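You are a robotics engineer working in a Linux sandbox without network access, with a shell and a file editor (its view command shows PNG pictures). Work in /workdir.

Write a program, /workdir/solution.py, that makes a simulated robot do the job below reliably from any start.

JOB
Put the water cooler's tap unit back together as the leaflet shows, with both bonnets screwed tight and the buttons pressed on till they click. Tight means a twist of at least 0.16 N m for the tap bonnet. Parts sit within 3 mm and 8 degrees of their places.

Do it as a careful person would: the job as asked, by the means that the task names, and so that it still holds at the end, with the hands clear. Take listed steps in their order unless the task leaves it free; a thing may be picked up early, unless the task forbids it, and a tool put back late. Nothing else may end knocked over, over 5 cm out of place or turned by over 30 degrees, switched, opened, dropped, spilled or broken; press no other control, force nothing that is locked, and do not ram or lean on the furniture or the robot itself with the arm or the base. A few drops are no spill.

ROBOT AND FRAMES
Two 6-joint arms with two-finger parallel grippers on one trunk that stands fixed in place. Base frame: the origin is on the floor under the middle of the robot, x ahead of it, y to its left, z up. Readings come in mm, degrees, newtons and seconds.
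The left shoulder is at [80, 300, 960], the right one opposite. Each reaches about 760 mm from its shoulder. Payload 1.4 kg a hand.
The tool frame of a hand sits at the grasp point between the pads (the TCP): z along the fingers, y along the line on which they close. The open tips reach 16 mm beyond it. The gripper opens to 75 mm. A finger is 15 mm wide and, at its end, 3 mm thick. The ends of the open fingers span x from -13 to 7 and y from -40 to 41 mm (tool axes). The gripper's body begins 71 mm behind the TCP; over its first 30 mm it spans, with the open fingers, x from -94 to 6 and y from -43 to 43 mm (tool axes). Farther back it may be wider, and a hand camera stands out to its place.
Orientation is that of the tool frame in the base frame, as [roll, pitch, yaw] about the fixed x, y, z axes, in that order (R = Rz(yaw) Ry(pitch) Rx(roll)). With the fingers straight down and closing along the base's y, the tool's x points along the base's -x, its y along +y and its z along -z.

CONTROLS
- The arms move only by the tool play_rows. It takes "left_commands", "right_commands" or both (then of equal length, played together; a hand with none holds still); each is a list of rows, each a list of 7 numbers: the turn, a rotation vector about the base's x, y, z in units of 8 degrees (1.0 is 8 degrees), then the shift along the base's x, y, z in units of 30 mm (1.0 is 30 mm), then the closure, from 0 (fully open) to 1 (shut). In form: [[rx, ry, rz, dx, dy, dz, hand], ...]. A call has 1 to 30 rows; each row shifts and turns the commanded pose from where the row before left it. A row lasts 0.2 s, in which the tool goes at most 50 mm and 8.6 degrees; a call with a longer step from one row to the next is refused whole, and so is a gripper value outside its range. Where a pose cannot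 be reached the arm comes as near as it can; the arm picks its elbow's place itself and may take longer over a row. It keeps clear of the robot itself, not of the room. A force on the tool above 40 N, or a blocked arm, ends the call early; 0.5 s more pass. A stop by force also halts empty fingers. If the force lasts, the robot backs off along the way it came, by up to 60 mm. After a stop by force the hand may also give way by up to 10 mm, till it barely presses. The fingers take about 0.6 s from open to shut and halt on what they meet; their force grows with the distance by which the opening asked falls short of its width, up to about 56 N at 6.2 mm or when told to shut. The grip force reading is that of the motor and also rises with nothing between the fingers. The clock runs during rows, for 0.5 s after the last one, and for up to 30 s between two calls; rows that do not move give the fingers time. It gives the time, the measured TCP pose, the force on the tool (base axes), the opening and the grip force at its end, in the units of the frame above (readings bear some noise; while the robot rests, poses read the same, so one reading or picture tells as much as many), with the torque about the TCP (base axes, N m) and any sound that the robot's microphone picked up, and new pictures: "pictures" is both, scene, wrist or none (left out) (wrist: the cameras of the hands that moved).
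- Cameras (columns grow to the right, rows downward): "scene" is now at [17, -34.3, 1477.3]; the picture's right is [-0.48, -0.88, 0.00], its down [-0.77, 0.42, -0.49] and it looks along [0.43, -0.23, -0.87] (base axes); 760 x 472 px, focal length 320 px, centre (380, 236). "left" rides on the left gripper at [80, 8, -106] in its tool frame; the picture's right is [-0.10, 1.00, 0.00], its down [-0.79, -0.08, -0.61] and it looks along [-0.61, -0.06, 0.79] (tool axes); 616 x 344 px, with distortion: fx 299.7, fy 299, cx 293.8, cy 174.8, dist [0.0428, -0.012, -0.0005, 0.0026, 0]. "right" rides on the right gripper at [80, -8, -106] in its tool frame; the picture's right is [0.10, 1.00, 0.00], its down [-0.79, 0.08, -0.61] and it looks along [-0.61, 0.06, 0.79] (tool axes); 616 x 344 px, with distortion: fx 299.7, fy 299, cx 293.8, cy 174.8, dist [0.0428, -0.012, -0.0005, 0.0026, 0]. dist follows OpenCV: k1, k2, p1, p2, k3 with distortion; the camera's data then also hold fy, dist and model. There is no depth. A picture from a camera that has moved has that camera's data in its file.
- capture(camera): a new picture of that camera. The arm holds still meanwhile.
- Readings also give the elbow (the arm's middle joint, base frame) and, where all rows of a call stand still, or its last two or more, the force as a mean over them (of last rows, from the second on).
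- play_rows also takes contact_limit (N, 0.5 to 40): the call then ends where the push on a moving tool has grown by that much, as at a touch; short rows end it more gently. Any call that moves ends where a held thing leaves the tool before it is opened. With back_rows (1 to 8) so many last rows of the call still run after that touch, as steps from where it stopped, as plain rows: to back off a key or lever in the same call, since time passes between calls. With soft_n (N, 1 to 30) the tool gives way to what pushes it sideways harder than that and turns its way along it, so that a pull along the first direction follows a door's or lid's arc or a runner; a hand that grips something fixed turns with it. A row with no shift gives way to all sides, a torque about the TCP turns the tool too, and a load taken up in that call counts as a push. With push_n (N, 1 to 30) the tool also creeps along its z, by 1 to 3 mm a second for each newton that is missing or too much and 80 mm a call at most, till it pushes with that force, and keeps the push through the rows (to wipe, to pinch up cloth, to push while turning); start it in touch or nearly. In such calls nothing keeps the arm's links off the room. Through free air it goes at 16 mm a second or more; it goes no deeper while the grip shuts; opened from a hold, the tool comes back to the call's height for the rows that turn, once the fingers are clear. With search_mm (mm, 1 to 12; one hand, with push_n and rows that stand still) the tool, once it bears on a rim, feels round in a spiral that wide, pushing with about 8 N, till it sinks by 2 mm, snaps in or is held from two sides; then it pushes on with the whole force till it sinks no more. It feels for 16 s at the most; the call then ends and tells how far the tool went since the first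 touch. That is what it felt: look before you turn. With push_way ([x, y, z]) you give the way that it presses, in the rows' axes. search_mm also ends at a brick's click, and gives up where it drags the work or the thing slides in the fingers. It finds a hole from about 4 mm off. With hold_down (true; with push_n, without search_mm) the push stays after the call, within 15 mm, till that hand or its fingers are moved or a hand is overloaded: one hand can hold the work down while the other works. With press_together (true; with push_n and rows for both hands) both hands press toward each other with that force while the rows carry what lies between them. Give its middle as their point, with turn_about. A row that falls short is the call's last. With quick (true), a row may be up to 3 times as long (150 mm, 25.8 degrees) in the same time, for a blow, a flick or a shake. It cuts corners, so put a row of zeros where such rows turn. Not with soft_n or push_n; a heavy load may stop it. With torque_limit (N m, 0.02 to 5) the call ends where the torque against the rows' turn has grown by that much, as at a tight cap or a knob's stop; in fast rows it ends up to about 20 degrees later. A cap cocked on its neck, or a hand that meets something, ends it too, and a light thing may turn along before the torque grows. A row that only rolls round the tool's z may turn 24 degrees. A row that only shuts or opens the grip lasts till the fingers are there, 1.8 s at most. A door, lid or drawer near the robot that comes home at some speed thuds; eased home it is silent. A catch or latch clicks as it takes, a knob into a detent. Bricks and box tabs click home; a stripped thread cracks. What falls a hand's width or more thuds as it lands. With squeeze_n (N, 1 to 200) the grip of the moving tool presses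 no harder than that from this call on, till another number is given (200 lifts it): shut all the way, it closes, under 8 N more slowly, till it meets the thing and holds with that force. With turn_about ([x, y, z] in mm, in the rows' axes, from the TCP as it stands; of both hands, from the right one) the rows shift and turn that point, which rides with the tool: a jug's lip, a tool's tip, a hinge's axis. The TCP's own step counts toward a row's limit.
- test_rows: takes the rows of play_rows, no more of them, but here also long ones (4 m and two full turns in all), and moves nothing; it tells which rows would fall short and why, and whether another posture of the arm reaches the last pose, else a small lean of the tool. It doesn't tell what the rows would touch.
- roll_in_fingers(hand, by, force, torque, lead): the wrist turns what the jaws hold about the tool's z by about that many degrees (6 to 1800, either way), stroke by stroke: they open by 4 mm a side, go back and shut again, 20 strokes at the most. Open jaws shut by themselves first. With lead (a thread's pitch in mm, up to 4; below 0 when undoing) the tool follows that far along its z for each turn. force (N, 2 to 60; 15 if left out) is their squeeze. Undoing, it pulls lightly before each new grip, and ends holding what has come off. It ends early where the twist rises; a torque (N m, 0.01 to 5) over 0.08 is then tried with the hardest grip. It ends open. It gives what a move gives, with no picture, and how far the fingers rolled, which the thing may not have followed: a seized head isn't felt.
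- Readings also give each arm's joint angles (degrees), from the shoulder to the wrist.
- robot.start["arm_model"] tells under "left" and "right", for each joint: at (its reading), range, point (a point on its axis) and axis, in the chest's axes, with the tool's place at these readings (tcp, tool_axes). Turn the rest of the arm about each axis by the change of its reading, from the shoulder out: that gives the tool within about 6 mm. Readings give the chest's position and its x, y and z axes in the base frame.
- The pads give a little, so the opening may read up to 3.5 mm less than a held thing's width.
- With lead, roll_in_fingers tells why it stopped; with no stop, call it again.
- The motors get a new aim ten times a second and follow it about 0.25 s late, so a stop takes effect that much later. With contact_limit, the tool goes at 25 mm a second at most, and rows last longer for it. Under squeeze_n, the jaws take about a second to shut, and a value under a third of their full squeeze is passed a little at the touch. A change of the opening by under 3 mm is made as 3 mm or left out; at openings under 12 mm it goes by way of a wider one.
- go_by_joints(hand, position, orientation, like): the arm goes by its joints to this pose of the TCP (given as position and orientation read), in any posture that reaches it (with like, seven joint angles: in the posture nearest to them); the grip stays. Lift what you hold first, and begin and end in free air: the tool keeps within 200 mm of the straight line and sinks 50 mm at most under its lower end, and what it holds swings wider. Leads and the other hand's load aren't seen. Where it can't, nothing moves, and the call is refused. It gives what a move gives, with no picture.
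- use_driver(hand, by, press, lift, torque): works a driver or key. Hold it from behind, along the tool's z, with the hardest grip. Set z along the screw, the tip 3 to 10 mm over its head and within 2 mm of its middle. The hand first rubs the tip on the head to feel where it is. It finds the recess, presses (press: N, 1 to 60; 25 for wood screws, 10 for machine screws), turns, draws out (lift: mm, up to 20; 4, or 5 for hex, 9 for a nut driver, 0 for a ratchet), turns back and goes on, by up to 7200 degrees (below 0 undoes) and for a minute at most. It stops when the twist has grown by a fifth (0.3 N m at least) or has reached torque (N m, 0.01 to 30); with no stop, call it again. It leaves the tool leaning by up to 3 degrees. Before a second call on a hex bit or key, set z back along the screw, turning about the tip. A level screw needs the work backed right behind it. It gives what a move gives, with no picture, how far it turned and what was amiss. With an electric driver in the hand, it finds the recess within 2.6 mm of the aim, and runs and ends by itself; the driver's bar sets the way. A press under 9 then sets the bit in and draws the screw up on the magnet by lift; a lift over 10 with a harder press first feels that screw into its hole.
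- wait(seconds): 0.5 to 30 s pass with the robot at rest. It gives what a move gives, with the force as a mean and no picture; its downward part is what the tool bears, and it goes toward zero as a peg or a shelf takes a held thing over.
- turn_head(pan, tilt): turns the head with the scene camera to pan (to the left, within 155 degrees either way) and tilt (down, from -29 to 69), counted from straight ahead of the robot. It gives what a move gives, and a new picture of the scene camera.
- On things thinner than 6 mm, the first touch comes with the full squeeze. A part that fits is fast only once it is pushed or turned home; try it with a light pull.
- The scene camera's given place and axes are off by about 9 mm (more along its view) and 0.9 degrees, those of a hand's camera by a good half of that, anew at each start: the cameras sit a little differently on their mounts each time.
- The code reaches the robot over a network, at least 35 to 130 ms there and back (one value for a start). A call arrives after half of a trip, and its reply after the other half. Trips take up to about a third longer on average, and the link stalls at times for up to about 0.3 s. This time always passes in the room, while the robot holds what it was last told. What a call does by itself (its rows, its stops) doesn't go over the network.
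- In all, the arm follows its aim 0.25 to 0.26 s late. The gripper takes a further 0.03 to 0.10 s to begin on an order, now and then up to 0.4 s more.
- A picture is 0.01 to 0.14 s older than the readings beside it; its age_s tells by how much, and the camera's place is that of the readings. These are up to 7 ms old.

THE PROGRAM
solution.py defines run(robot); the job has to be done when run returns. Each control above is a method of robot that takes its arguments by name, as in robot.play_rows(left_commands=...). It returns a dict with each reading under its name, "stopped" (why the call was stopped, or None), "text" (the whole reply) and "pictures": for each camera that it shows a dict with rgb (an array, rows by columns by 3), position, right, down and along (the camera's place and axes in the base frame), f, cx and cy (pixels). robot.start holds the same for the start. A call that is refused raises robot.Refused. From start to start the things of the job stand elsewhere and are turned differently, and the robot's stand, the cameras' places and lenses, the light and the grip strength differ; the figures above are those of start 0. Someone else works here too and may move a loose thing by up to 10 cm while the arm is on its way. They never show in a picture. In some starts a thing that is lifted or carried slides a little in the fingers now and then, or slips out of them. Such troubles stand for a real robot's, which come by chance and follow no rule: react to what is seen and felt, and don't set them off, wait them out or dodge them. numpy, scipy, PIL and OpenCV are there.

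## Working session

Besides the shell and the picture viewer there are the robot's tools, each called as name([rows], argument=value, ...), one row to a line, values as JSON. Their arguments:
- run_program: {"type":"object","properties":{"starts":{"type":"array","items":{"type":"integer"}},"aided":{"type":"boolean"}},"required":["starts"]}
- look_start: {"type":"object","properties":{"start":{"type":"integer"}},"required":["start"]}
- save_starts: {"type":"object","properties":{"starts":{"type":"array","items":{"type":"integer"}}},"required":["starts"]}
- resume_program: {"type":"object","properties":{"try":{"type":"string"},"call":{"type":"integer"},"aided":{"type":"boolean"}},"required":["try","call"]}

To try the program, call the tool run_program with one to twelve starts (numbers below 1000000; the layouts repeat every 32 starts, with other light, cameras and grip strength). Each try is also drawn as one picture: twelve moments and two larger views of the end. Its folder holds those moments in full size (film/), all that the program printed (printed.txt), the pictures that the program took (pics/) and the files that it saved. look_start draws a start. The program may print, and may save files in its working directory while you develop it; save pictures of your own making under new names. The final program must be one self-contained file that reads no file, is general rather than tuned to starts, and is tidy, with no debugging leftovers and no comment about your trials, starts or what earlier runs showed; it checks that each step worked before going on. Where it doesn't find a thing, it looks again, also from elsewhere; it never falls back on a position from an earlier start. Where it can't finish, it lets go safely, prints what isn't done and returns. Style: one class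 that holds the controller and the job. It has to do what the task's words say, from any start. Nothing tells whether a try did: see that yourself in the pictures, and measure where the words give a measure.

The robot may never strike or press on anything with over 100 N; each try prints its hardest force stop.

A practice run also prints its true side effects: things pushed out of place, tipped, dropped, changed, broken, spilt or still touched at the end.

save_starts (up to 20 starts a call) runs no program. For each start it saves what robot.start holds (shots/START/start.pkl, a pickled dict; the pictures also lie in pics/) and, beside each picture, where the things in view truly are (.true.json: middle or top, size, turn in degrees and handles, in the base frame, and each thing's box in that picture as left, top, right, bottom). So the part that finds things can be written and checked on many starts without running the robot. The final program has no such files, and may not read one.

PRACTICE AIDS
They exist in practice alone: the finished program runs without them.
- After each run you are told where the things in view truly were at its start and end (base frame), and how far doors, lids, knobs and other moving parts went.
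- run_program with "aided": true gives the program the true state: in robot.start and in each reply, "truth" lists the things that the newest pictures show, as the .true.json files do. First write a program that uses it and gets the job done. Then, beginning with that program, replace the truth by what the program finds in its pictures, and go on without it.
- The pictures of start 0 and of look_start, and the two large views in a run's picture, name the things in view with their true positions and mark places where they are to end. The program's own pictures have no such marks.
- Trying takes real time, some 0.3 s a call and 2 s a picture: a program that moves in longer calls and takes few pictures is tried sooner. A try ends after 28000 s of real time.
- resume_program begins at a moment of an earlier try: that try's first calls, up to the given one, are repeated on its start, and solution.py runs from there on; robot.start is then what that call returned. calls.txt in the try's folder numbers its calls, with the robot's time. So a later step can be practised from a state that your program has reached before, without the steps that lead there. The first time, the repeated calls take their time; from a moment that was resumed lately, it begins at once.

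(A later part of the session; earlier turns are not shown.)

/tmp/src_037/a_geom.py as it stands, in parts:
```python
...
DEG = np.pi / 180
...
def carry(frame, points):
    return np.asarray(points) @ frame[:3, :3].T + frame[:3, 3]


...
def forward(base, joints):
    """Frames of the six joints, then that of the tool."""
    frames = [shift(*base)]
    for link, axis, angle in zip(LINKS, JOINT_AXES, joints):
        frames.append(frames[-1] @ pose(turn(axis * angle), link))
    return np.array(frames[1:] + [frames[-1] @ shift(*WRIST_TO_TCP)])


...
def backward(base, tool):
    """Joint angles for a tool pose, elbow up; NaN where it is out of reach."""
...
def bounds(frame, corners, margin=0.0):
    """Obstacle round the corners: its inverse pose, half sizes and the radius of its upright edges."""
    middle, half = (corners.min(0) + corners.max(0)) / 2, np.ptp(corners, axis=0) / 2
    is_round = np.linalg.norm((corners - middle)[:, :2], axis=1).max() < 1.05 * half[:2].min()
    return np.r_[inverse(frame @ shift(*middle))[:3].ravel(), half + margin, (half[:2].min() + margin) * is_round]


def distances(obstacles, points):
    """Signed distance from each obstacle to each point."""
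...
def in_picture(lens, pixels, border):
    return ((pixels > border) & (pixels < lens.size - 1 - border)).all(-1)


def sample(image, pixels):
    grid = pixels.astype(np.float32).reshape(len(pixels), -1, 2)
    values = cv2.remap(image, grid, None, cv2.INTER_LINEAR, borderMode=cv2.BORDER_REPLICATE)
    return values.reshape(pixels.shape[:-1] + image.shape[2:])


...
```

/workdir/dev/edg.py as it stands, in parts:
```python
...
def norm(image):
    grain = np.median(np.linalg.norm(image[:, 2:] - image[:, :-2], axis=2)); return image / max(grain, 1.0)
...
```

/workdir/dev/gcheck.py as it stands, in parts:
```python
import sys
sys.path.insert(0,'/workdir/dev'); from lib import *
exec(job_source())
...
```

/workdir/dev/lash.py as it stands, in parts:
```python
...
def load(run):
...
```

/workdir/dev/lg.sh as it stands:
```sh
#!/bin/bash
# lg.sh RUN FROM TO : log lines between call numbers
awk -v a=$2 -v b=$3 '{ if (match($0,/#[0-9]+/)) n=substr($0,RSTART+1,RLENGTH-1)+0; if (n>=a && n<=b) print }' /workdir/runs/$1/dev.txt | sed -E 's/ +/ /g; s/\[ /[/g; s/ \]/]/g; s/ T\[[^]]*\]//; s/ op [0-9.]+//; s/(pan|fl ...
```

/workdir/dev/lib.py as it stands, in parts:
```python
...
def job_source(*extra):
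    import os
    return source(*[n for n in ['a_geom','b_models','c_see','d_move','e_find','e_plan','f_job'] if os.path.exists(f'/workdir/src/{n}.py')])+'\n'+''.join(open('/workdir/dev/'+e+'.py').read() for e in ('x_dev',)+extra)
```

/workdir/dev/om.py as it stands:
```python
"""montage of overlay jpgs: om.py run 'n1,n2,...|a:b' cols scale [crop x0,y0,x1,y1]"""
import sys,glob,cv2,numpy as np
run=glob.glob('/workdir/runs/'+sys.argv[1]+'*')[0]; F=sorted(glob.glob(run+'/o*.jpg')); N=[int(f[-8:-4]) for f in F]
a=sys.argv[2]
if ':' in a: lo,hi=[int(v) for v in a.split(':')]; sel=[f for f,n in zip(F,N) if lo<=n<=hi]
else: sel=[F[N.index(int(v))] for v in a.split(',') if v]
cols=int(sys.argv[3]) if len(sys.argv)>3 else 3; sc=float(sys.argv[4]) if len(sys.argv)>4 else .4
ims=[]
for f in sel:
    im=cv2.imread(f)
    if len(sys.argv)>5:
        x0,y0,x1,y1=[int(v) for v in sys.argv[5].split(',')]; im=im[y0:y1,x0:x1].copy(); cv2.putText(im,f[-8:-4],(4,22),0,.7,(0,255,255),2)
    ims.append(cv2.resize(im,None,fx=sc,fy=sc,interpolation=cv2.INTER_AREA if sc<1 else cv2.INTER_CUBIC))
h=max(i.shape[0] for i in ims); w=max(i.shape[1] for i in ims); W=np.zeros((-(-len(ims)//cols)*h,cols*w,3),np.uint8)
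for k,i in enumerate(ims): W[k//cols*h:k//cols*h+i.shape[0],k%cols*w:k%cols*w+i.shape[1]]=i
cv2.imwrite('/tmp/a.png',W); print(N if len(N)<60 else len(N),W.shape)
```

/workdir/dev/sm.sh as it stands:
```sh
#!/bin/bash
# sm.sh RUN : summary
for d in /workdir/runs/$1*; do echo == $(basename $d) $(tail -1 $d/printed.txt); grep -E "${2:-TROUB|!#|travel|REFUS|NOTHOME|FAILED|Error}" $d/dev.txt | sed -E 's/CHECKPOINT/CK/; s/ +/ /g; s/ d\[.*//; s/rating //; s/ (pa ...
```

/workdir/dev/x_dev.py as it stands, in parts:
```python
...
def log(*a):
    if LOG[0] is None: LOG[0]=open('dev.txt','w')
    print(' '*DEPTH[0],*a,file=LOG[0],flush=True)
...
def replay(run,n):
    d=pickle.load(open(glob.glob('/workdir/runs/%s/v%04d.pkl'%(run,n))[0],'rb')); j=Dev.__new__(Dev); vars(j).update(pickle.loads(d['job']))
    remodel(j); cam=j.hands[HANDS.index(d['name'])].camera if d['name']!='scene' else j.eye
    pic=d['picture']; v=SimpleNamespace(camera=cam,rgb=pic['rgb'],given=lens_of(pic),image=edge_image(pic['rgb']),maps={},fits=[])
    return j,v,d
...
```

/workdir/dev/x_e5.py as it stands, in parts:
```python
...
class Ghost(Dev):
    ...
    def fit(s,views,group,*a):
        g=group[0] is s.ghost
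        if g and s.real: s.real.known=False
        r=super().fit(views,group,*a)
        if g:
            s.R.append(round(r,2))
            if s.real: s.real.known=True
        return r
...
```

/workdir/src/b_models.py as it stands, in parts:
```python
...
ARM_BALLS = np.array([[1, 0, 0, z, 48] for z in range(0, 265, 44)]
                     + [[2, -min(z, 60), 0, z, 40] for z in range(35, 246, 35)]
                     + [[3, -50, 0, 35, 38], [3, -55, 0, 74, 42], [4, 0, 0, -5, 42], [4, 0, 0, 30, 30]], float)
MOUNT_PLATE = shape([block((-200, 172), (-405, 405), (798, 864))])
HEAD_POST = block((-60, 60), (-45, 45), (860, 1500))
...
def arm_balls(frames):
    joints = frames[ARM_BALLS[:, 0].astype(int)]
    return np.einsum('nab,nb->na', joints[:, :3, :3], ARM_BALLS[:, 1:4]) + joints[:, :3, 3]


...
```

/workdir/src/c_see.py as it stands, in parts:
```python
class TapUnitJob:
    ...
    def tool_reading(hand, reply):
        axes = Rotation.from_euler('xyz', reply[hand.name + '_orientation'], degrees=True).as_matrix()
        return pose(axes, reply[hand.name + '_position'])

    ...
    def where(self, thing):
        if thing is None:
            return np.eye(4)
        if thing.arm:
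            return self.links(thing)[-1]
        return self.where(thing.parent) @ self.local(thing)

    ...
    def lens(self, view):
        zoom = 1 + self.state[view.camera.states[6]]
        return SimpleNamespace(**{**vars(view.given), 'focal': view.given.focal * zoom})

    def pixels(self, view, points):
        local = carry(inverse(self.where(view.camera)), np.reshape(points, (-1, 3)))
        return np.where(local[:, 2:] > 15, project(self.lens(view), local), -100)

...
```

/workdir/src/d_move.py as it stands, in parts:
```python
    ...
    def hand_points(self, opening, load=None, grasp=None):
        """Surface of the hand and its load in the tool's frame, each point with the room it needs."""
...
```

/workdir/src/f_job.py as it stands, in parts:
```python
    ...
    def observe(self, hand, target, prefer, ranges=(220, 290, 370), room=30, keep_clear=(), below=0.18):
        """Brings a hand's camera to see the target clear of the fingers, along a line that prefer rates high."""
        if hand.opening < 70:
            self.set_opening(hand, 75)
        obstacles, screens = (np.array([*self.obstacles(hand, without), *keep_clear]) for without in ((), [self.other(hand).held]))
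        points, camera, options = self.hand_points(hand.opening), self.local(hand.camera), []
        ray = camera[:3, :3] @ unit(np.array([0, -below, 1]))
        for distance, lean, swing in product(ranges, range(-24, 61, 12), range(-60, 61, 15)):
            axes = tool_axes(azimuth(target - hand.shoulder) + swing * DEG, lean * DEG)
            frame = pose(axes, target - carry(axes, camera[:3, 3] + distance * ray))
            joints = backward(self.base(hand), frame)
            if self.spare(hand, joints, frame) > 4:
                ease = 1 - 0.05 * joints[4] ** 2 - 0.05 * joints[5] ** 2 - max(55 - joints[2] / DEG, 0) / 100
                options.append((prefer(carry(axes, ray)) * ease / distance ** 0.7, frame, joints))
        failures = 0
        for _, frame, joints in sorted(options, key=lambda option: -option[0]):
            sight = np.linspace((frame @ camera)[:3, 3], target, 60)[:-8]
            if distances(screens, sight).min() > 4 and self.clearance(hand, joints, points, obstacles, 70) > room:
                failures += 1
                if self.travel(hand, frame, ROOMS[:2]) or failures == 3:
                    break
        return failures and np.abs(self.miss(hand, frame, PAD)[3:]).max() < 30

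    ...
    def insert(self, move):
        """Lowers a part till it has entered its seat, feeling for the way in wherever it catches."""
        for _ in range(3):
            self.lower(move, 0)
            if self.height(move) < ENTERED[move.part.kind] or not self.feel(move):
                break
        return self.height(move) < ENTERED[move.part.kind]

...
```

run_program(starts=[19,21,22], aided=true)

```text
start 19: the program ran to its end; ended at 3338 s after 1662 calls; force stops 0; side effects: none; picture: runs/040_start19/film.png
truly, at the start (base frame, mm): tap seal middle [281.0, 261.0, 751.0], turned 62.0 degrees; tap plunger middle [396.0, 195.0, 766.0], turned -128.0 degrees; tap spring middle [427.0, -149.0, 748.0], turned 22.0 degrees; tap seal middle [415.0, -362.0, 751.0], turned -81.0 degrees; tap plunger middle [410.0, -201.0, 747.0], turned -165.0 degrees; tap spring middle [327.0, -178.0, 748.0], turned -71.0 degrees; drip pan middle [242.0, 136.0, 752.0], turned -20.0 degrees; drip float middle [240.0, 3.0, 752.0], turned -60.0 degrees; drip grille middle [235.0, -125.0, 755.0], turned -90.0 degrees; tap bonnet middle [386.0, 316.0, 757.0], turned 65.0 degrees; blue tap button middle [411.0, 141.0, 748.0], turned -1.0 degrees; tap bonnet middle [323.0, -388.0, 757.0], turned -108.0 degrees; grey tap button middle [466.0, -241.0, 748.0], turned 126.0 degrees; cooler tap unit middle [410.0, -20.0, 829.0], turned -90.0 degrees; tap unit leaflet middle [594.0, -20.0, 973.0], turned -90.0 degrees; yellow plug middle [239.0, 477.0, 745.0], turned -90.0 degrees
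truly, at the end (base frame, mm): tap plunger middle [388.0, 30.0, 943.0], turned -139.0 degrees; tap plunger middle [389.0, -74.0, 943.0], turned 58.0 degrees; drip pan middle [388.0, -22.0, 764.0], turned 91.0 degrees; drip float middle [388.0, -22.0, 768.0], turned 27.0 degrees; drip grille middle [257.0, -278.0, 745.0], turned -90.0 degrees; tap bonnet middle [389.0, -74.0, 932.0], turned 172.0 degrees; blue tap button middle [388.0, 30.0, 970.0], turned 6.0 degrees; tap bonnet middle [388.0, 30.0, 932.0], turned -128.0 degrees; grey tap button middle [389.0, -74.0, 970.0], turned 139.0 degrees; cup tube middle [258.0, -515.0, 805.0], turned -90.0 degrees; cup tube middle [402.0, -515.0, 805.0], turned -90.0 degrees; yellow plug middle [239.0, 477.0, 745.0], turned -90.0 degrees; yellow plug middle [239.0, 573.0, 745.0], turned -90.0 degrees; green plug middle [237.0, 637.0, 745.0], turned -90.0 degrees; yellow lead middle [118.0, 525.0, 743.0]; top plate middle [245.0, -800.0, 761.0], turned -90.0 degrees
Trouble: found no way to the grille
Trouble: found no way to the grille
Trouble: found no way to the grille
Trouble: found no way to the grille
Trouble: found no way to the grille
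Trouble: found no way to the grille
Trouble: found no way to the grille
Trouble: found no way to the grille
Trouble: found no way to the grille
Trouble: found no way to the grille
Trouble: found no way to the grille
Trouble: the grille slipped out
Trouble: the grille slipped out
Trouble: the seal has moved
Trouble: the seal has moved
Trouble: the seal slipped out
Trouble: the blue button has moved
The tap unit is assembled.
calls 1662 cpu 236

start 21: the program ran to its end; ended at 2614 s after 1470 calls; force stops 0; side effects: none; picture: runs/040_start21/film.png
truly, at the start (base frame, mm): tap seal middle [497.0, 86.0, 751.0], turned 45.0 degrees; tap plunger middle [614.0, 67.0, 766.0], turned -125.0 degrees; tap spring middle [441.0, 185.0, 748.0], turned 100.0 degrees; tap seal middle [413.0, -490.0, 751.0], turned -63.0 degrees; tap plunger middle [411.0, -426.0, 766.0], turned -23.0 degrees; tap spring middle [462.0, -481.0, 748.0], turned -13.0 degrees; drip pan middle [399.0, 59.0, 752.0], turned -102.0 degrees; drip float middle [574.0, -441.0, 752.0], turned -116.0 degrees; drip grille middle [385.0, -225.0, 755.0], turned -90.0 degrees; tap bonnet middle [489.0, 187.0, 757.0], turned -85.0 degrees; blue tap button middle [569.0, 231.0, 748.0], turned 115.0 degrees; tap bonnet middle [612.0, -354.0, 757.0], turned -141.0 degrees; grey tap button middle [486.0, -531.0, 748.0], turned 81.0 degrees; yellow plug middle [389.0, 377.0, 745.0], turned -90.0 degrees; yellow lead middle [268.0, 425.0, 743.0]; cup tube middle [408.0, -615.0, 805.0], turned -90.0 degrees
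truly, at the end (base frame, mm): tap plunger middle [542.0, -173.0, 943.0], turned -148.0 degrees; tap plunger middle [540.0, -69.0, 943.0], turned 48.0 degrees; drip pan middle [541.0, -121.0, 764.0], turned -89.0 degrees; drip grille middle [541.0, -120.0, 775.0], turned 91.0 degrees; tap bonnet middle [540.0, -69.0, 932.0], turned 130.0 degrees; blue tap button middle [540.0, -69.0, 970.0], turned 87.0 degrees; tap bonnet middle [542.0, -173.0, 932.0], turned 153.0 degrees; grey tap button middle [542.0, -173.0, 970.0], turned 172.0 degrees; cup tube middle [408.0, -615.0, 805.0], turned -90.0 degrees; yellow lead middle [268.0, 425.0, 743.0]; yellow plug middle [389.0, 473.0, 745.0], turned -90.0 degrees; green plug middle [387.0, 537.0, 745.0], turned -90.0 degrees; yellow plug middle [389.0, 377.0, 745.0], turned -90.0 degrees; cup tube middle [552.0, -615.0, 805.0], turned -90.0 degrees
Trouble: the grille did not go home
The tap unit is assembled.
calls 1470 cpu 176

start 22: the program ran to its end; ended at 4373 s after 1913 calls; force stops 0; side effects: none; picture: runs/040_start22/film.png
truly, at the start (base frame, mm): tap seal middle [263.0, 0.0, 751.0], turned -98.0 degrees; tap plunger middle [405.0, 268.0, 766.0], turned 24.0 degrees; tap spring middle [428.0, 199.0, 748.0], turned -72.0 degrees; tap seal middle [321.0, -326.0, 751.0], turned -157.0 degrees; tap plunger middle [487.0, -292.0, 766.0], turned 92.0 degrees; tap spring middle [200.0, -282.0, 748.0], turned -138.0 degrees; drip pan middle [273.0, 116.0, 752.0], turned -107.0 degrees; drip float middle [186.0, 68.0, 752.0], turned 81.0 degrees; drip grille middle [235.0, -125.0, 755.0], turned -90.0 degrees; tap bonnet middle [555.0, 290.0, 757.0], turned -71.0 degrees;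 blue tap button middle [418.0, -172.0, 748.0], turned 106.0 degrees; tap bonnet middle [407.0, -314.0, 757.0], turned 173.0 degrees; grey tap button middle [466.0, -157.0, 748.0], turned -8.0 degrees; cooler tap unit middle [410.0, -20.0, 829.0], turned -90.0 degrees; tap unit leaflet middle [594.0, -20.0, 973.0], turned -90.0 degrees
truly, at the end (base frame, mm): tap plunger middle [391.0, -71.0, 943.0], turned 3.0 degrees; tap plunger middle [387.0, 32.0, 943.0], turned 135.0 degrees; drip pan middle [388.0, -20.0, 764.0], turned -88.0 degrees; drip float middle [187.0, 69.0, 752.0], turned 83.0 degrees; drip grille middle [387.0, -21.0, 775.0], turned 92.0 degrees; tap bonnet middle [391.0, -72.0, 932.0], turned 158.0 degrees; blue tap button middle [387.0, 32.0, 970.0], turned 129.0 degrees; tap bonnet middle [387.0, 32.0, 932.0], turned -127.0 degrees; grey tap button middle [391.0, -71.0, 970.0], turned -9.0 degrees; cup tube middle [258.0, -515.0, 805.0], turned -90.0 degrees; cup tube middle [402.0, -515.0, 805.0], turned -90.0 degrees; yellow plug middle [239.0, 477.0, 745.0], turned -90.0 degrees; yellow plug middle [239.0, 573.0, 745.0], turned -90.0 degrees; green plug middle [236.0, 637.0, 745.0], turned -90.0 degrees; yellow lead middle [118.0, 525.0, 743.0]; top plate middle [245.0, -800.0, 761.0], turned -90.0 degrees
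Trouble: the float has moved
Trouble: the hand did not reach the float
Trouble: the float has moved
Trouble: the float has moved
Trouble: the float has moved
Trouble: the float has moved
Trouble: the float has moved
Trouble: the float has moved
Trouble: the float has moved
Trouble: the float has moved
Trouble: the float has moved
Trouble: the float has moved
Trouble: the float is not to be seen
Trouble: the float is not to be seen
The tap unit is assembled.
calls 1913 cpu 594
```

```bash
cd /workdir && grep -h PROBE runs/040_*/dev.txt | sed 's/ *PROBE//' ; bash dev/sm.sh 040 "TROUB|!#|travel|REFUS|NOTHOME|FAILED|Error|PLAN (grille|float|drag)"
```

```text
 absent pan 0 True [0.9] [ 11.5 -12.3   1.5]
 there pan 0 True [0.83] [ 0.9 -0.7  4. ]
 absent float 0 False [0.69, 0.55, 0.53] 
 there float 0 True [0.87] [1.5 0.1 2.6]
 absent grille 0 False [0.3, 0.3, 0.31] 
 there grille 0 False [0.28, 0.33, 0.28] 
 absent seal 1 False [-1, -1, 0.4] 
 there seal 1 True [0.96] [ 0.9 -0.4  0.4]
 absent plunger 1 False [0.29, 0.27, 0.29] 
 there plunger 1 True [0.86] [ 0.8 -0.3  0.3]
 absent spring 1 True [0.64] [  2.1 -17.    3.4]
 there spring 1 True [0.8] [ 1.8 -0.4  2.8]
 absent bonnet 1 False [0.44, 0.4, 0.41] 
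 there bonnet 1 True [0.96] [ 0.7 -0.3  0.2]
 absent blue button 1 False [0.36, 0.33, 0.38] 
 there blue button 1 True [0.95] [ 0.9 -0.   0.3]
 absent pan 0 False [0.54, 0.57, 0.53] 
 there pan 0 True [0.66] [ 2.2 -0.6  0.2]
 absent float 0 False [0.33, 0.37, 0.34] 
 there float 0 True [0.8] [0.9 0.1 1.7]
 absent grille 0 False [0.26, 0.26, 0.27] 
 there grille 0 True [0.92] [ 0.8 -0.   0.1]
 absent seal 1 False [-1, 0.54, 0.59] 
 there seal 1 True [0.96] [ 0.7 -0.   0.2]
 absent plunger 1 False [0.33, 0.45, 0.41] 
 there plunger 1 True [0.94] [ 0.4 -0.1  0.2]
 absent spring 1 True [0.42, 0.42, 0.75] [  2.5 -15.1   8.4]
 there spring 1 True [0.84] [0.7 0.2 2.6]
 absent bonnet 1 False [0.33, 0.32, 0.33] 
 there bonnet 1 True [0.95] [ 0.3 -0.1  0.2]
 absent blue button 1 False [0.37, 0.4, 0.42] 
 there blue button 1 True [1.0] [0.1 0.1 0.7]
 absent pan 0 False [0.61, 0.59, 0.6] 
 there pan 0 True [0.71] [ 3.2 -1.7  1.3]
 absent float 0 False [0.4, 0.41, 0.42] 
 there float 0 False [0.34, 0.36, 0.36] 
 absent grille 0 False [0.28, 0.29, 0.26] 
 there grille 0 True [0.86] [ 1.4 -0.1  0.1]
 absent seal 1 False [-1, -1, 0.56] 
 there seal 1 True [0.87] [ 0.6 -0.3  0.7]
 absent plunger 1 False [0.25, 0.3, 0.25] 
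 there plunger 1 True [0.84] [ 0.2 -0.3  0.3]
 absent spring 1 False [0.48, 0.5, 0.46] 
 there spring 1 True [0.75] [ 0.8 -0.5  0.9]
 absent bonnet 1 False [0.36, 0.37, 0.35] 
 there bonnet 1 True [0.91] [ 0.6 -0.3  0.2]
 absent blue button 1 True [0.74] [  2.7 -19.4   8.2]
 there blue button 1 True [0.98] [0.2 0.1 0.9]
== 040_start19 calls 1662 cpu 236
 travel right 22 NONE [358.5 42.7 809.1] 6s
 travel right 11 4 [358.5 42.7 809.1] 3s
 PLAN float 0 left grasp 6 lean 48 17.4 to [-0.3 -0. 18.7] [-0.2 -0. 1. ] 2s
 PLAN grille 0 right grasp 29 lean -35 11.7 to [-1.2 0. 38.8] [-0.3 0. 1. ] 1s
 TROUBLE #210 found no way to the grille
 PLAN grille 0 right grasp 29 lean -35 11.8 to [-1.2 0. 38.8] [-0.3 0. 1. ] 1s
 TROUBLE #216 found no way to the grille
 PLAN grille 0 right grasp 29 lean -35 11.8 to [-1.2 0. 38.8] [-0.3 0. 1. ] 1s
 TROUBLE #223 found no way to the grille
 PLAN grille 0 right grasp 29 lean -35 11.8 to [-1.2 0. 38.8] [-0.3 0. 1. ] 1s
 TROUBLE #228 found no way to the grille
 PLAN grille 0 right grasp 29 lean -35 11.8 to [-1.2 0. 38.8] [-0.3 0. 1. ] 1s
 TROUBLE #234 found no way to the grille
 PLAN grille 0 right grasp 29 lean -35 11.8 to [-1.2 0. 38.8] [-0.3 0. 1. ] 1s
 TROUBLE #241 found no way to the grille
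 PLAN grille 0 right grasp 29 lean -35 11.8 to [-1.2 0. 38.8] [-0.3 0. 1. ] 1s
 TROUBLE #248 found no way to the grille
 PLAN grille 0 right grasp 29 lean -35 11.8 to [-1.2 0. 38.8] [-0.3 0. 1. ] 1s
 TROUBLE #254 found no way to the grille
 PLAN grille 0 right grasp 29 lean -35 11.8 to [-1.2 0. 38.8] [-0.3 0. 1. ] 1s
 TROUBLE #261 found no way to the grille
 PLAN grille 0 right grasp 29 lean -35 11.8 to [-1.2 0. 38.8] [-0.3 0. 1. ] 1s
 TROUBLE #267 found no way to the grille
 PLAN grille 0 right grasp 29 lean -35 11.8 to [-1.2 0. 38.8] [-0.3 0. 1. ] 1s
 TROUBLE #273 found no way to the grille
 PLAN grille 0 right grasp 29 lean -35 11.8 to [-1.2 0. 38.8] [-0.3 0. 1. ] 1s
 !#294 heard: thud | stopped in row 6 (right hand): the held thing left the tool; the commanded pose is now th
 TROUBLE #294 the grille slipped out
 PLAN grille None right grasp 22 lean 0 18.2 to [-140. -260. 0.] [0. 0. 1.] 2s
 !#329 stopped in row 9 (right hand): the held thing left the tool; the commanded pose is now the measured one
 TROUBLE #329 the grille slipped out
 PLAN grille None right grasp 4 lean 0 15.8 to [-140. -260. 0.] [0. 0. 1.] 2s
 FAILED grille 0
 TROUBLE #395 the seal has moved
 TROUBLE #401 the seal has moved
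 TROUBLE #428 the seal slipped out
 !#439 heard: thud, thud
 !#1218 stopped in row 7 (right hand): the torque grew by the amount asked; the commanded pose is now the meas
 !#1240 stopped in row 3 (right hand): the torque grew by the amount asked; the commanded pose is now the meas
 !#1251 stopped in row 4 (right hand): the torque grew by the amount asked; the commanded pose is now the meas
 !#1495 stopped in row 4 (left hand): the torque grew by the amount asked; the commanded pose is now the measu
 !#1515 stopped in row 3 (left hand): the torque grew by the amount asked; the commanded pose is now the measu
 !#1523 stopped in row 5 (left hand): the torque grew by the amount asked; the commanded pose is now the measu
 TROUBLE #1540 the blue button has moved
 !#1575 heard: snap
 !#1652 heard: snap
== 040_start21 calls 1470 cpu 176
 PLAN float 0 right grasp 6 lean 48 17.7 to [-0.3 0. 18.7] [-0.2 -0. 1. ] 1s
 PLAN grille 0 right grasp 30 lean -20 16.7 to [-1.2 0. 38.8] [-0.3 -0. 1. ] 1s
 NOTHOME grille behind [5.2 5. ] above [3.5 4.2]
 NOTHOME grille behind [-0.2 -0.4] above [3.8 5.3]
 NOTHOME grille behind [6.1 5.5] above [2. 3.3]
 NOTHOME grille behind [-0.9 -1.2] above [3.9 4.3]
 TROUBLE #372 the grille did not go home
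 PLAN grille 0 right grasp 30 lean -20 12.0 to [-1.2 0. 38.8] [-0.3 0. 1. ] 1s
 !#1031 stopped in row 8 (left hand): the torque grew by the amount asked; the commanded pose is now the measu
 !#1053 stopped in row 3 (left hand): the torque grew by the amount asked; the commanded pose is now the measu
 !#1062 stopped in row 3 (left hand): the torque grew by the amount asked; the commanded pose is now the measu
 !#1352 stopped in row 6 (left hand): the torque grew by the amount asked; the commanded pose is now the measu
 !#1363 stopped in row 10 (left hand): the torque grew by the amount asked; the commanded pose is now the meas
 !#1412 heard: snap | stopped in row 6 (left hand): the arm was blocked; the commanded pose is now the measure
 !#1461 heard: snap
== 040_start22 calls 1913 cpu 594
 NOTHOME pan behind [-0.5 5.7] above [ 1.5 -1.5] 
 PLAN float None right grasp 0 lean -20 17.0 to [ -60. -240. 0.] [0. 0. 1.] 14s
 TROUBLE #172 the float has moved
 PLAN float None right grasp 0 lean -20 16.5 to [ -60. -240. 0.] [0. 0. 1.] 15s
 TROUBLE #189 the hand did not reach the float
 PLAN float None left grasp 1 lean 0 15.0 to [-80. 240. 0.] [0. 0. 1.] 15s
 TROUBLE #196 the float has moved
 PLAN float None right grasp 1 lean 0 16.0 to [ -60. -240. 0.] [0. 0. 1.] 14s
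 TROUBLE #258 the float has moved
 PLAN float None left grasp 1 lean 0 15.9 to [-140. 120. 0.] [0. 0. 1.] 15s
 TROUBLE #310 the float has moved
 PLAN float None right grasp 1 lean 0 16.0 to [ -60. -240. 0.] [0. 0. 1.] 15s
 TROUBLE #329 the float has moved
 PLAN float None right grasp 1 lean 0 15.8 to [ -60. -240. 0.] [0. 0. 1.] 14s
 TROUBLE #397 the float has moved
 PLAN float None right grasp 1 lean 0 15.8 to [ -60. -240. 0.] [0. 0. 1.] 12s
 TROUBLE #459 the float has moved
 PLAN float None left grasp 1 lean 0 15.9 to [-140. 120. 0.] [0. 0. 1.] 16s
 TROUBLE #479 the float has moved
 PLAN float None left grasp 1 lean 0 15.9 to [-140. 120. 0.] [0. 0. 1.] 14s
 TROUBLE #498 the float has moved
 PLAN float None right grasp 1 lean 0 15.9 to [ -60. -240. 0.] [0. 0. 1.] 13s
 TROUBLE #517 the float has moved
 PLAN float None right grasp 1 lean 0 15.8 to [ -60. -240. 0.] [0. 0. 1.] 15s
 TROUBLE #591 the float has moved
 TROUBLE #694 the float is not to be seen
 TROUBLE #790 the float is not to be seen
 FAILED float 0
 PLAN grille 0 right grasp 30 lean -20 12.6 to [-1.2 0. 38.8] [-0.3 0. 1. ] 1s
 NOTHOME grille behind [-2.2 -2. ] above [4.7 4.5]
 NOTHOME grille behind [-0.2 -0.9] above [4.3 4.2]
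 !#1535 stopped in row 9 (right hand): the torque grew by the amount asked; the commanded pose is now the meas
 !#1546 stopped in row 3 (right hand): the torque grew by the amount asked; the commanded pose is now the meas
 !#1778 stopped in row 7 (left hand): the torque grew by the amount asked; the commanded pose is now the measu
 !#1787 stopped in row 3 (left hand): the torque grew by the amount asked; the commanded pose is now the measu
 !#1845 heard: snap
 !#1903 heard: snap
```

```bash
cd /workdir && python3 - <<'EOF'
import pickle,numpy as np
L=pickle.load(open('runs/040_start19/log.pkl','rb'))
for n,k,a,r in L:
    if 204<=n<=216:
        print(n,k,len(a.get('right_commands',[])),len(a.get('left_commands',[])),r.get('right_position'),r.get('right_joint angles'),[l for l in r['text'].split('\n') if 'reach' in l or 'stopp' in l or 'short' in l])
EOF
bash dev/lg.sh 040_start22 150 200; python3 dev/om.py 040_start22 164:200 4 0.4
```

```text
204 capture 0 0 None None []
205 capture 0 0 None None []
206 play_rows 0 25 [319.0, -122.3, 870.5] [29.4, -6.7, 0.0, 143.3, 6.1, 75.3, -20.3] []
207 play_rows 29 0 [295.9, -501.5, 1034.0] [-40.2, 3.4, 0.0, 88.2, 71.5, 90.7, 0.5] []
208 play_rows 2 0 [295.9, -501.5, 1034.1] [-40.2, 3.4, 0.0, 88.2, 71.5, 90.6, 0.4] []
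209 play_rows 30 0 [226.5, 32.3, 943.0] [69.2, 32.5, 0.0, 72.1, 75.7, 100.1, -11.2] []
210 play_rows 17 0 [227.4, -17.2, 811.2] [68.0, 57.7, 0.0, 70.6, 80.1, 102.8, -16.9] ["right hand out of reach, approached as far as the arm can: row 17 (row 17: the arm would meet the robot's body; short by 4.0 mm and 1.0 degrees)"]
211 play_rows 8 0 [226.7, -18.0, 811.7] [68.1, 57.8, 0.0, 70.5, 80.5, 102.8, -16.8] ["right hand out of reach, approached as far as the arm can: row 1 (row 1: the arm would meet the robot's body; short by 8.0 mm and 1.0 degrees)"]
212 play_rows 30 0 [366.3, 179.2, 1210.9] [55.9, 24.4, 0.0, 50.9, 31.3, 87.7, 10.9] []
213 play_rows 29 0 [291.4, -496.0, 1037.8] [-40.1, 1.9, 0.0, 88.9, 72.1, 90.2, -0.3] []
214 play_rows 2 0 [291.2, -496.3, 1037.7] [-40.1, 1.9, 0.0, 88.9, 72.1, 90.3, -0.3] []
215 play_rows 30 0 [241.2, -251.2, 935.9] [44.9, 5.3, 0.0, 122.1, 74.6, 114.4, -37.7] []
216 play_rows 27 0 [228.3, -18.1, 813.6] [67.8, 57.6, 0.0, 70.3, 80.7, 102.7, -16.9] ["right hand out of reach, approached as far as the arm can: row 26 (row 26: the arm would meet the robot's body; short by 4.0 mm and 0.0 degrees)"]
 #150 L un77 pa65 R un85 pa96 @unit [-0.6 -0.3 10.9] ax[0.5 0.2] y0.2 d[1. 0.8 -1.1] t0
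 INSTALLED pan 0
 > search_seat #153
 PROBE there pan 0 True [0.71] [3.2 -1.7 1.3]
 > search_seat #160
 PROBE absent float 0 False [0.4, 0.41, 0.42] 
 CHECKPOINT float0 call 164 t 300.3 cpu 42
 PLAN float None right grasp 0 lean -20 rating 17.0 to [-60. -240. 0.] [0. 0. 1.] 14s
 > take #166
 #170 R un83 fl94 @mat [-209.3 87.5 -0.] ax[0. 0.] y0.0 d[-1.9 0.5 -0.2] t0
 #172 R un99 UNSEEN @mat [-209.3 87.5 -0.] ax[0. 0.] y0.0 d[-1.9 0.5 -0.2] t0
 TROUBLE #172 the float has moved
 PLAN float None right grasp 0 lean -20 rating 16.5 to [-60. -240. 0.] [0. 0. 1.] 15s
 > take #175
 #179 R fl87 @mat [-208.9 88. 0.] ax[0. 0.] y0.0 d[-1.5 1. -0.1] t0
 settle 1 [0.3 0.3 -0.5 0. 0.9 0.] 
 #182 R UNSEEN @mat [-208.9 88. 0.] ax[0. 0.] y0.0 d[-1.5 1. -0.1] t0
 #184 R UNSEEN @mat [-208.9 88. 0.] ax[0. 0.] y0.0 d[-1.5 1. -0.1] t0
 settle 5 [-0.8 -0.3 0.3 -0.9 -3.5 -2.2] FAIL
 TROUBLE #189 the hand did not reach the float
 PLAN float None left grasp 1 lean 0 rating 15.0 to [-80. 240. 0.] [0. 0. 1.] 15s
 > take #192
 #196 L un95 UNSEEN @mat [-208.9 88. 0.] ax[0. 0.] y0.1 d[-2.5 -0. -0.1] t0
 TROUBLE #196 the float has moved
 > hunt #197
 locate 4 float [(1.1, [185.0, 69.0, 752.0]), (0.6, [465.0, -132.0, 752.0])]
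 confirm False ['0.86', '0.86', '0.86', '0.74', '0.64', '0.61'] @mat [-210.2 87.6 0.] ax[0. 0.] y0.0 d[-3.7 -0.5 -0.1] t0
 confirm False ['0.65', '0.65', '0.50', '0.49', '0.48', '0.48'] @mat [74. -87.4 16.8] ax[2.6 -46.9] y90.0 d[281. -185.5 -2.] t0
 locate 9 float [(1.2, [184.0, 69.0, 752.0])]
 confirm False ['0.86', '0.86', '0.86', '0.80', '0.70', '0.63'] @mat [-210.1 87.7 0.] ax[0. 0.] y0.0 d[-3.3 -0.4 -0.1] t0
 locate 13 float [(1.1, [184.0, 69.0, 752.0])]
 confirm False ['0.88', '0.88', '0.88', '0.70', '0.68', '0.67'] @mat [-210.4 87.6 0.] ax[0. 0.] y0.0 d[-3.7 -0.5 -0.1] t0
 locate 17 float [(1.1, [184.0, 69.0, 752.0])]
 confirm False ['0.89', '0.89', '0.89', '0.80', '0.67', '0.63'] @mat [-210.2 87.7 0.] ax[0. 0.] y0.0 d[-3.6 -0.4 -0.1] t0
 locate 21 float [(1.2, [183.0, 69.0, 752.0])]
 confirm True ['0.66', '0.66', '0.66', '0.58', '0.58', '0.52'] @mat [-206.9 89.3 -0.] ax[0. 0.] y0.0 d[-0.2 1. -0.2] t0
 PLAN float None right grasp 1 lean 0 rating 16.0 to [-60. -240. 0.] [0. 0. 1.] 14s
533 (756, 2432, 3)
```

View /tmp/a.png

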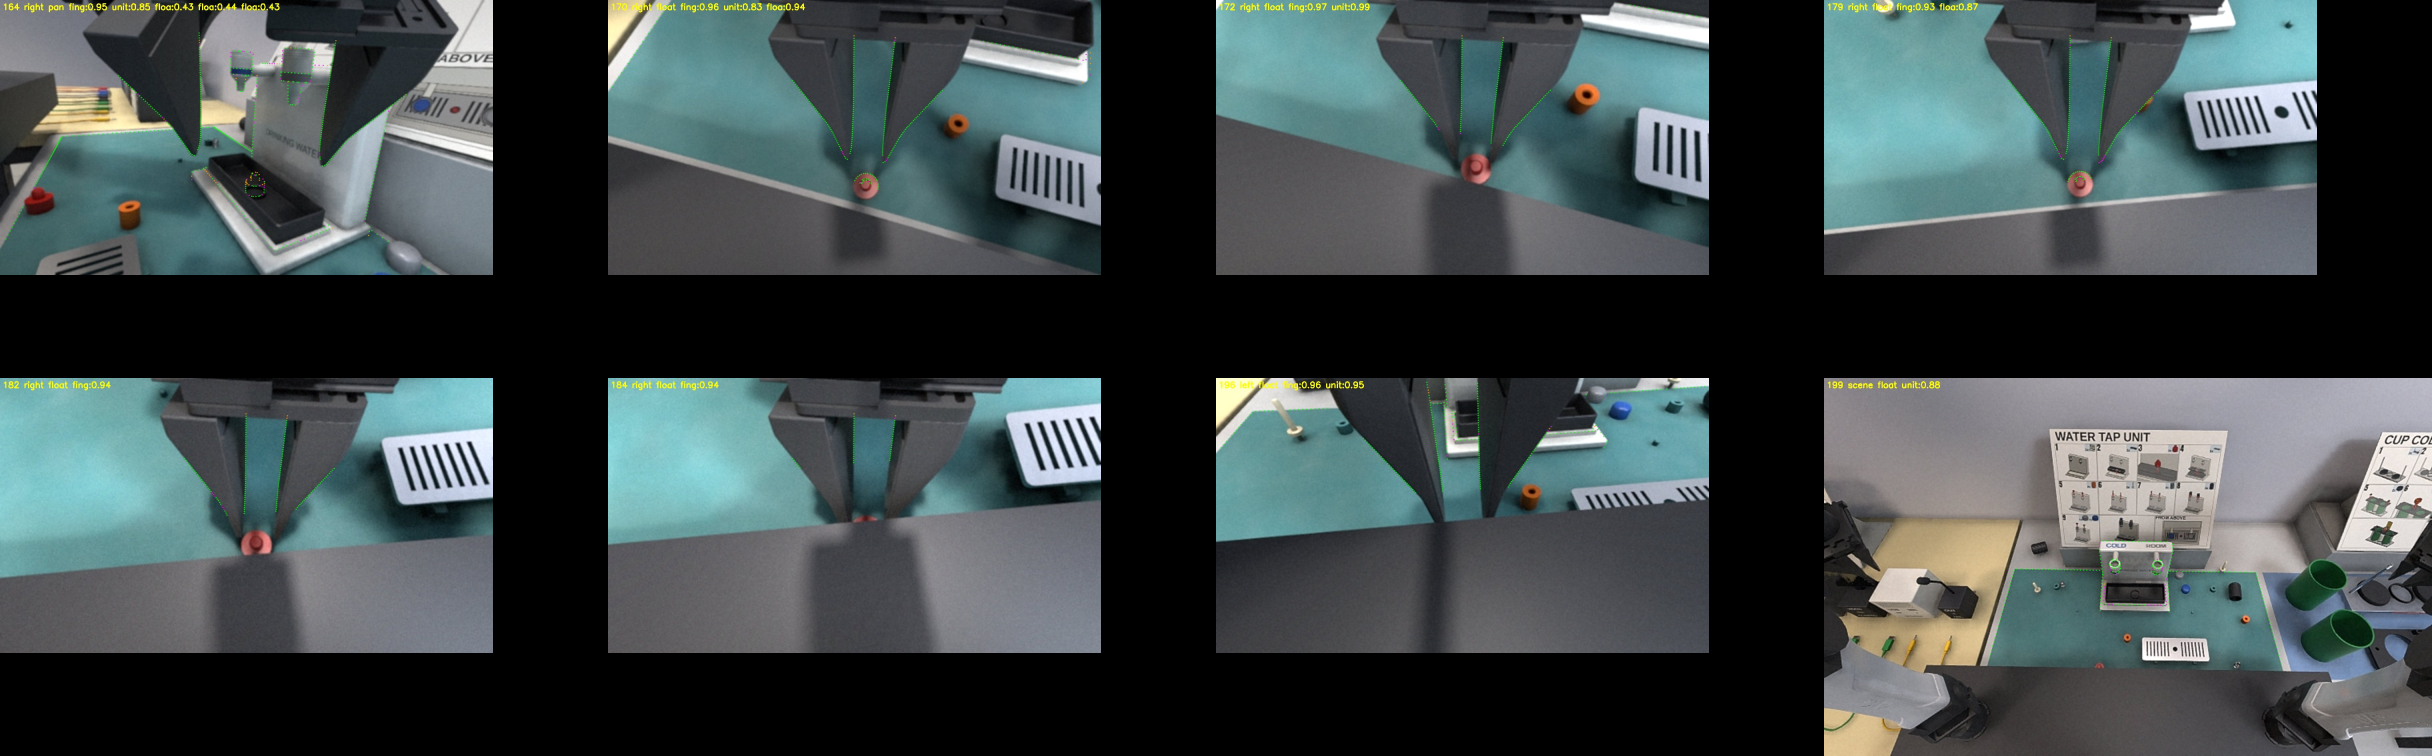

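```bash
cd /workdir && export OMP_NUM_THREADS=1 OPENBLAS_NUM_THREADS=1; cat > /tmp/t1.py <<'EOF'
import sys; sys.path.insert(0,'/workdir/dev'); from lib import *
exec(job_source())
import re
j,v,d=replay('040_start19',205)
plate=np.array([bounds(np.eye(4),MOUNT_PLATE.corners)]); post=np.array([bounds(np.eye(4),HEAD_POST)])
seen=set(); near=[]
for f in sorted(glob.glob('/workdir/runs/0[2-4]*/log.pkl')):
    try: L=pickle.load(open(f,'rb'))
    except Exception: continue
    for n,k,a,r in L:
        t=r.get('text','')
        if k!='play_rows': continue
        for h in j.hands:
            if h.name+'_commands' not in a: continue
            hit=[l for l in t.split('\n') if l.startswith(h.name+' hand') and 'reach' in l]
            P=np.array(r[h.name+'_position'])
            if not hit and (P[0]>330 or P[2]>930): continue
            T=j.tool_reading(h,r); q=backward(h.shoulder,T)
            if np.isnan(q).any(): continue
            F=forward(h.shoulder,q); pts=j.hand_points(r[h.name+'_opening']); W=carry(F[-1],pts[:,:3])
            dp=distances(plate,W)[0]; db=distances(plate,arm_balls(F))[0]-ARM_BALLS[:,4]; dh=distances(post,arm_balls(F))[0]-ARM_BALLS[:,4]
            row=(f.split('/')[-2],n,h.name,P.round().tolist(),(q/DEG).round().tolist(),'hand-plate %.0f'%dp.min(),pts[dp.argmin(),:3].round().tolist(),'arm-plate %.0f'%db[3:].min(),'arm-post %.0f'%dh.min())
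            if hit:
                key=(row[0],tuple((P/30).round()))
                if key not in seen: seen.add(key); print(*row,re.sub(r'.*\(row \d+: ','',hit[0])[:60])
            else: near.append((dp.min(),row))
print('OK ones')
seen=set()
for dd,row in sorted(near,key=lambda x:x[0]):
    key=(row[0],tuple((np.array(row[3])/30).round()))
    if key not in seen: seen.add(key); print(*row)
    if len(seen)>12: break
EOF
python3 /tmp/t1.py
```

```text
027_start42 374 right [197.0, -397.0, 1413.0] [160.0, -16.0, 60.0, 231.0, -21.0, -158.0] hand-plate 442 [98.0, -21.0, -118.0] arm-plate 175 arm-post 189 the arm can't take that pose from this posture; short by 9.0
027_start42 375 right [162.0, -386.0, 1305.0] [146.0, -16.0, 61.0, 204.0, -11.0, -154.0] hand-plate 391 [98.0, -21.0, -118.0] arm-plate 175 arm-post 172 joint 4 at its end (1 is at the shoulder); short by 19.0 mm 
031_start74 93 left [145.0, 301.0, 917.0] [-21.0, -14.0, 138.0, 74.0, -7.0, 16.0] hand-plate 37 [-4.0, -38.0, 14.0] arm-plate 141 arm-post 198 the arm would meet the robot's body; short by 7.0 mm and 0.0
032_start77 262 left [197.0, 397.0, 787.0] [59.0, 35.0, 127.0, 49.0, 17.0, -27.0] hand-plate 5 [6.0, 22.0, -31.0] arm-plate 78 arm-post 224 the arm would meet the robot's body; short by 4.0 mm and 0.0
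034_start97 3753 right [480.0, 22.0, 973.0] [37.0, 27.0, 81.0, 27.0, -4.0, -7.0] hand-plate 222 [98.0, 21.0, -118.0] arm-plate 165 arm-post 157 the arm would meet the other arm; short by 7.0 mm and 1.0 de
034_start97 3789 right [472.0, 14.0, 973.0] [38.0, 24.0, 85.0, 26.0, 1.0, -2.0] hand-plate 208 [98.0, 21.0, -118.0] arm-plate 168 arm-post 155 the arm would meet the other arm; short by 5.0 mm and 1.0 de
038_start20 278 right [393.0, 47.0, 834.0] [51.0, 32.0, 104.0, 10.0, 5.0, -43.0] hand-plate 146 [-83.0, 43.0, -91.0] arm-plate 151 arm-post 116 the arm would meet the other arm; short by 4.0 mm and 0.0 de
038_start20 793 left [304.0, 412.0, 777.0] [41.0, 12.0, 162.0, -28.0, 37.0, 42.0] hand-plate 15 [72.0, -21.0, -114.0] arm-plate 32 arm-post 221 the arm would meet the robot's body; short by 4.0 mm and 2.0
040_start19 210 right [227.0, -17.0, 811.0] [68.0, 58.0, 71.0, 80.0, 13.0, -17.0] hand-plate -6 [-3.0, 60.0, -60.0] arm-plate 37 arm-post 48 the arm would meet the robot's body; short by 4.0 mm and 1.0
040_start19 223 right [230.0, -6.0, 818.0] [69.0, 57.0, 69.0, 80.0, 13.0, -19.0] hand-plate -6 [-46.0, 60.0, -71.0] arm-plate 42 arm-post 44 the arm would meet the robot's body; short by 10.0 mm and 2.
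OK ones
040_start19 284 right [225.0, -29.0, 778.0] [68.0, 59.0, 76.0, 73.0, 13.0, -18.0] hand-plate -8 [6.0, 60.0, -71.0] arm-plate 21 arm-post 50
040_start19 282 right [225.0, -23.0, 798.0] [68.0, 58.0, 73.0, 78.0, 13.0, -18.0] hand-plate -8 [-3.0, 60.0, -71.0] arm-plate 27 arm-post 47
027_start58 477 right [226.0, -209.0, 777.0] [-19.0, 31.0, 155.0, 9.0, -42.0, 64.0] hand-plate -8 [6.0, -59.0, -71.0] arm-plate 7 arm-post 214
032_start74 144 right [224.0, -60.0, 779.0] [64.0, 44.0, 99.0, 55.0, 8.0, -26.0] hand-plate -7 [-89.0, 58.0, -60.0] arm-plate 30 arm-post 67
032_start74 148 right [225.0, -59.0, 773.0] [64.0, 45.0, 99.0, 54.0, 8.0, -26.0] hand-plate -7 [-94.0, 58.0, -69.0] arm-plate 28 arm-post 66
027_start58 474 right [226.0, -218.0, 799.0] [-22.0, 25.0, 153.0, 20.0, -41.0, 60.0] hand-plate -7 [6.0, -59.0, -71.0] arm-plate 15 arm-post 215
038_start14 42 left [325.0, 195.0, 843.0] [-36.0, -9.0, 163.0, -19.0, -33.0, -29.0] hand-plate -6 [85.0, 21.0, -134.0] arm-plate 80 arm-post 165
032_start74 142 right [226.0, -54.0, 802.0] [64.0, 41.0, 97.0, 59.0, 8.0, -26.0] hand-plate -6 [-94.0, 58.0, -60.0] arm-plate 45 arm-post 69
031_start74 350 right [224.0, -44.0, 772.0] [61.0, 32.0, 115.0, 33.0, -1.0, -29.0] hand-plate -5 [6.0, 58.0, -60.0] arm-plate 41 arm-post 86
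031_start74 126 right [214.0, 143.0, 772.0] [73.0, 63.0, 55.0, 58.0, 2.0, -15.0] hand-plate -5 [-1.0, 43.0, -84.0] arm-plate 29 arm-post 28
031_start74 346 right [225.0, -42.0, 781.0] [61.0, 30.0, 115.0, 35.0, -1.0, -30.0] hand-plate -5 [-94.0, 58.0, -60.0] arm-plate 48 arm-post 86
032_start74 49 right [215.0, 142.0, 773.0] [73.0, 64.0, 55.0, 59.0, 2.0, -15.0] hand-plate -4 [-1.0, 43.0, -84.0] arm-plate 30 arm-post 28
040_start19 279 right [229.0, -9.0, 816.0] [68.0, 57.0, 69.0, 80.0, 12.0, -16.0] hand-plate -4 [-13.0, 60.0, -60.0] arm-plate 44 arm-post 48
```

```bash
cd /workdir && export OMP_NUM_THREADS=1 OPENBLAS_NUM_THREADS=1; cat > /tmp/t2.py <<'EOF'
import sys; sys.path.insert(0,'/workdir/dev'); from lib import *
exec(job_source())
# triangulate the plate's front top edge
A=[]
for n in (170,172,179,182,184,196,199):
    j,v,d=replay('040_start22',n); j.fit([v],[j.unit,j.mat],.5)
    eye=j.where(v.camera)[:3,3]; g=cv2.GaussianBlur(v.rgb.astype(np.float32),(0,0),1)
    for y in (eye[1]-40,eye[1]+40) if n!=199 else (100,-200):
        xs=np.arange(120,200,.25); px=j.pixels(v,np.c_[xs,np.full(len(xs),y),np.full(len(xs),864)])
        ok=in_picture(j.lens(v),px,2); c=sample(g,px[None])[0]; e=np.linalg.norm(np.gradient(c,axis=0),axis=1)*ok
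        teal=(c[:,1]-c[:,0]); first=np.argmax(e>0.5*e.max())
        print(n,eye.round(),'x at z=864: %.1f'%xs[first],'slope',((xs[first]-eye[0])/(864-eye[2])).round(2))
EOF
python3 /tmp/t2.py; python3 - <<'EOF'
import pickle,json,glob
R=[]
for s in range(32):
    fs=glob.glob('/workdir/shots/%d/pics/*scene*.true.json'%s)
    if not fs: continue
    T=json.load(open(fs[0])); T=T if isinstance(T,list) else T.get('things',T)
    P=[(round(t['centre'][0]),t['name']) for t in T if t['name'].startswith(('tap s','tap p','tap b','drip','blue','grey')) ]
    R.append((min(P),s))
print(sorted(R)[:14])
EOF
```

```text
170 [162.  57. 971.] x at z=864: 164.0 slope -0.02
170 [162.  57. 971.] x at z=864: 160.8 slope 0.01
172 [154.  57. 929.] x at z=864: 172.5 slope -0.29
172 [154.  57. 929.] x at z=864: 161.0 slope -0.11
179 [160.  67. 972.] x at z=864: 162.5 slope -0.02
179 [160.  67. 972.] x at z=864: 162.0 slope -0.02
182 [152.  68. 929.] x at z=864: 161.5 slope -0.15
182 [152.  68. 929.] x at z=864: 161.0 slope -0.15
184 [148.  69. 908.] x at z=864: 164.8 slope -0.37
184 [148.  69. 908.] x at z=864: 160.5 slope -0.28
196 [108.  72. 933.] x at z=864: 194.5 slope -1.26
196 [108.  72. 933.] x at z=864: 158.8 slope -0.74
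199 [  28.   -5. 1473.] x at z=864: 159.5 slope -0.22
199 [  28.   -5. 1473.] x at z=864: 159.5 slope -0.22
[((186, 'drip float'), 22), ((196, 'tap bonnet'), 17), ((208, 'drip pan'), 7), ((211, 'tap bonnet'), 10), ((213, 'drip pan'), 26), ((222, 'tap seal'), 12), ((229, 'tap plunger'), 20), ((231, 'drip pan'), 13), ((235, 'drip grille'), 5), ((235, 'drip grille'), 19), ((235, 'drip grille'), 28), ((247, 'blue tap button'), 27), ((293, 'drip float'), 9), ((296, 'tap plunger'), 11)]
```

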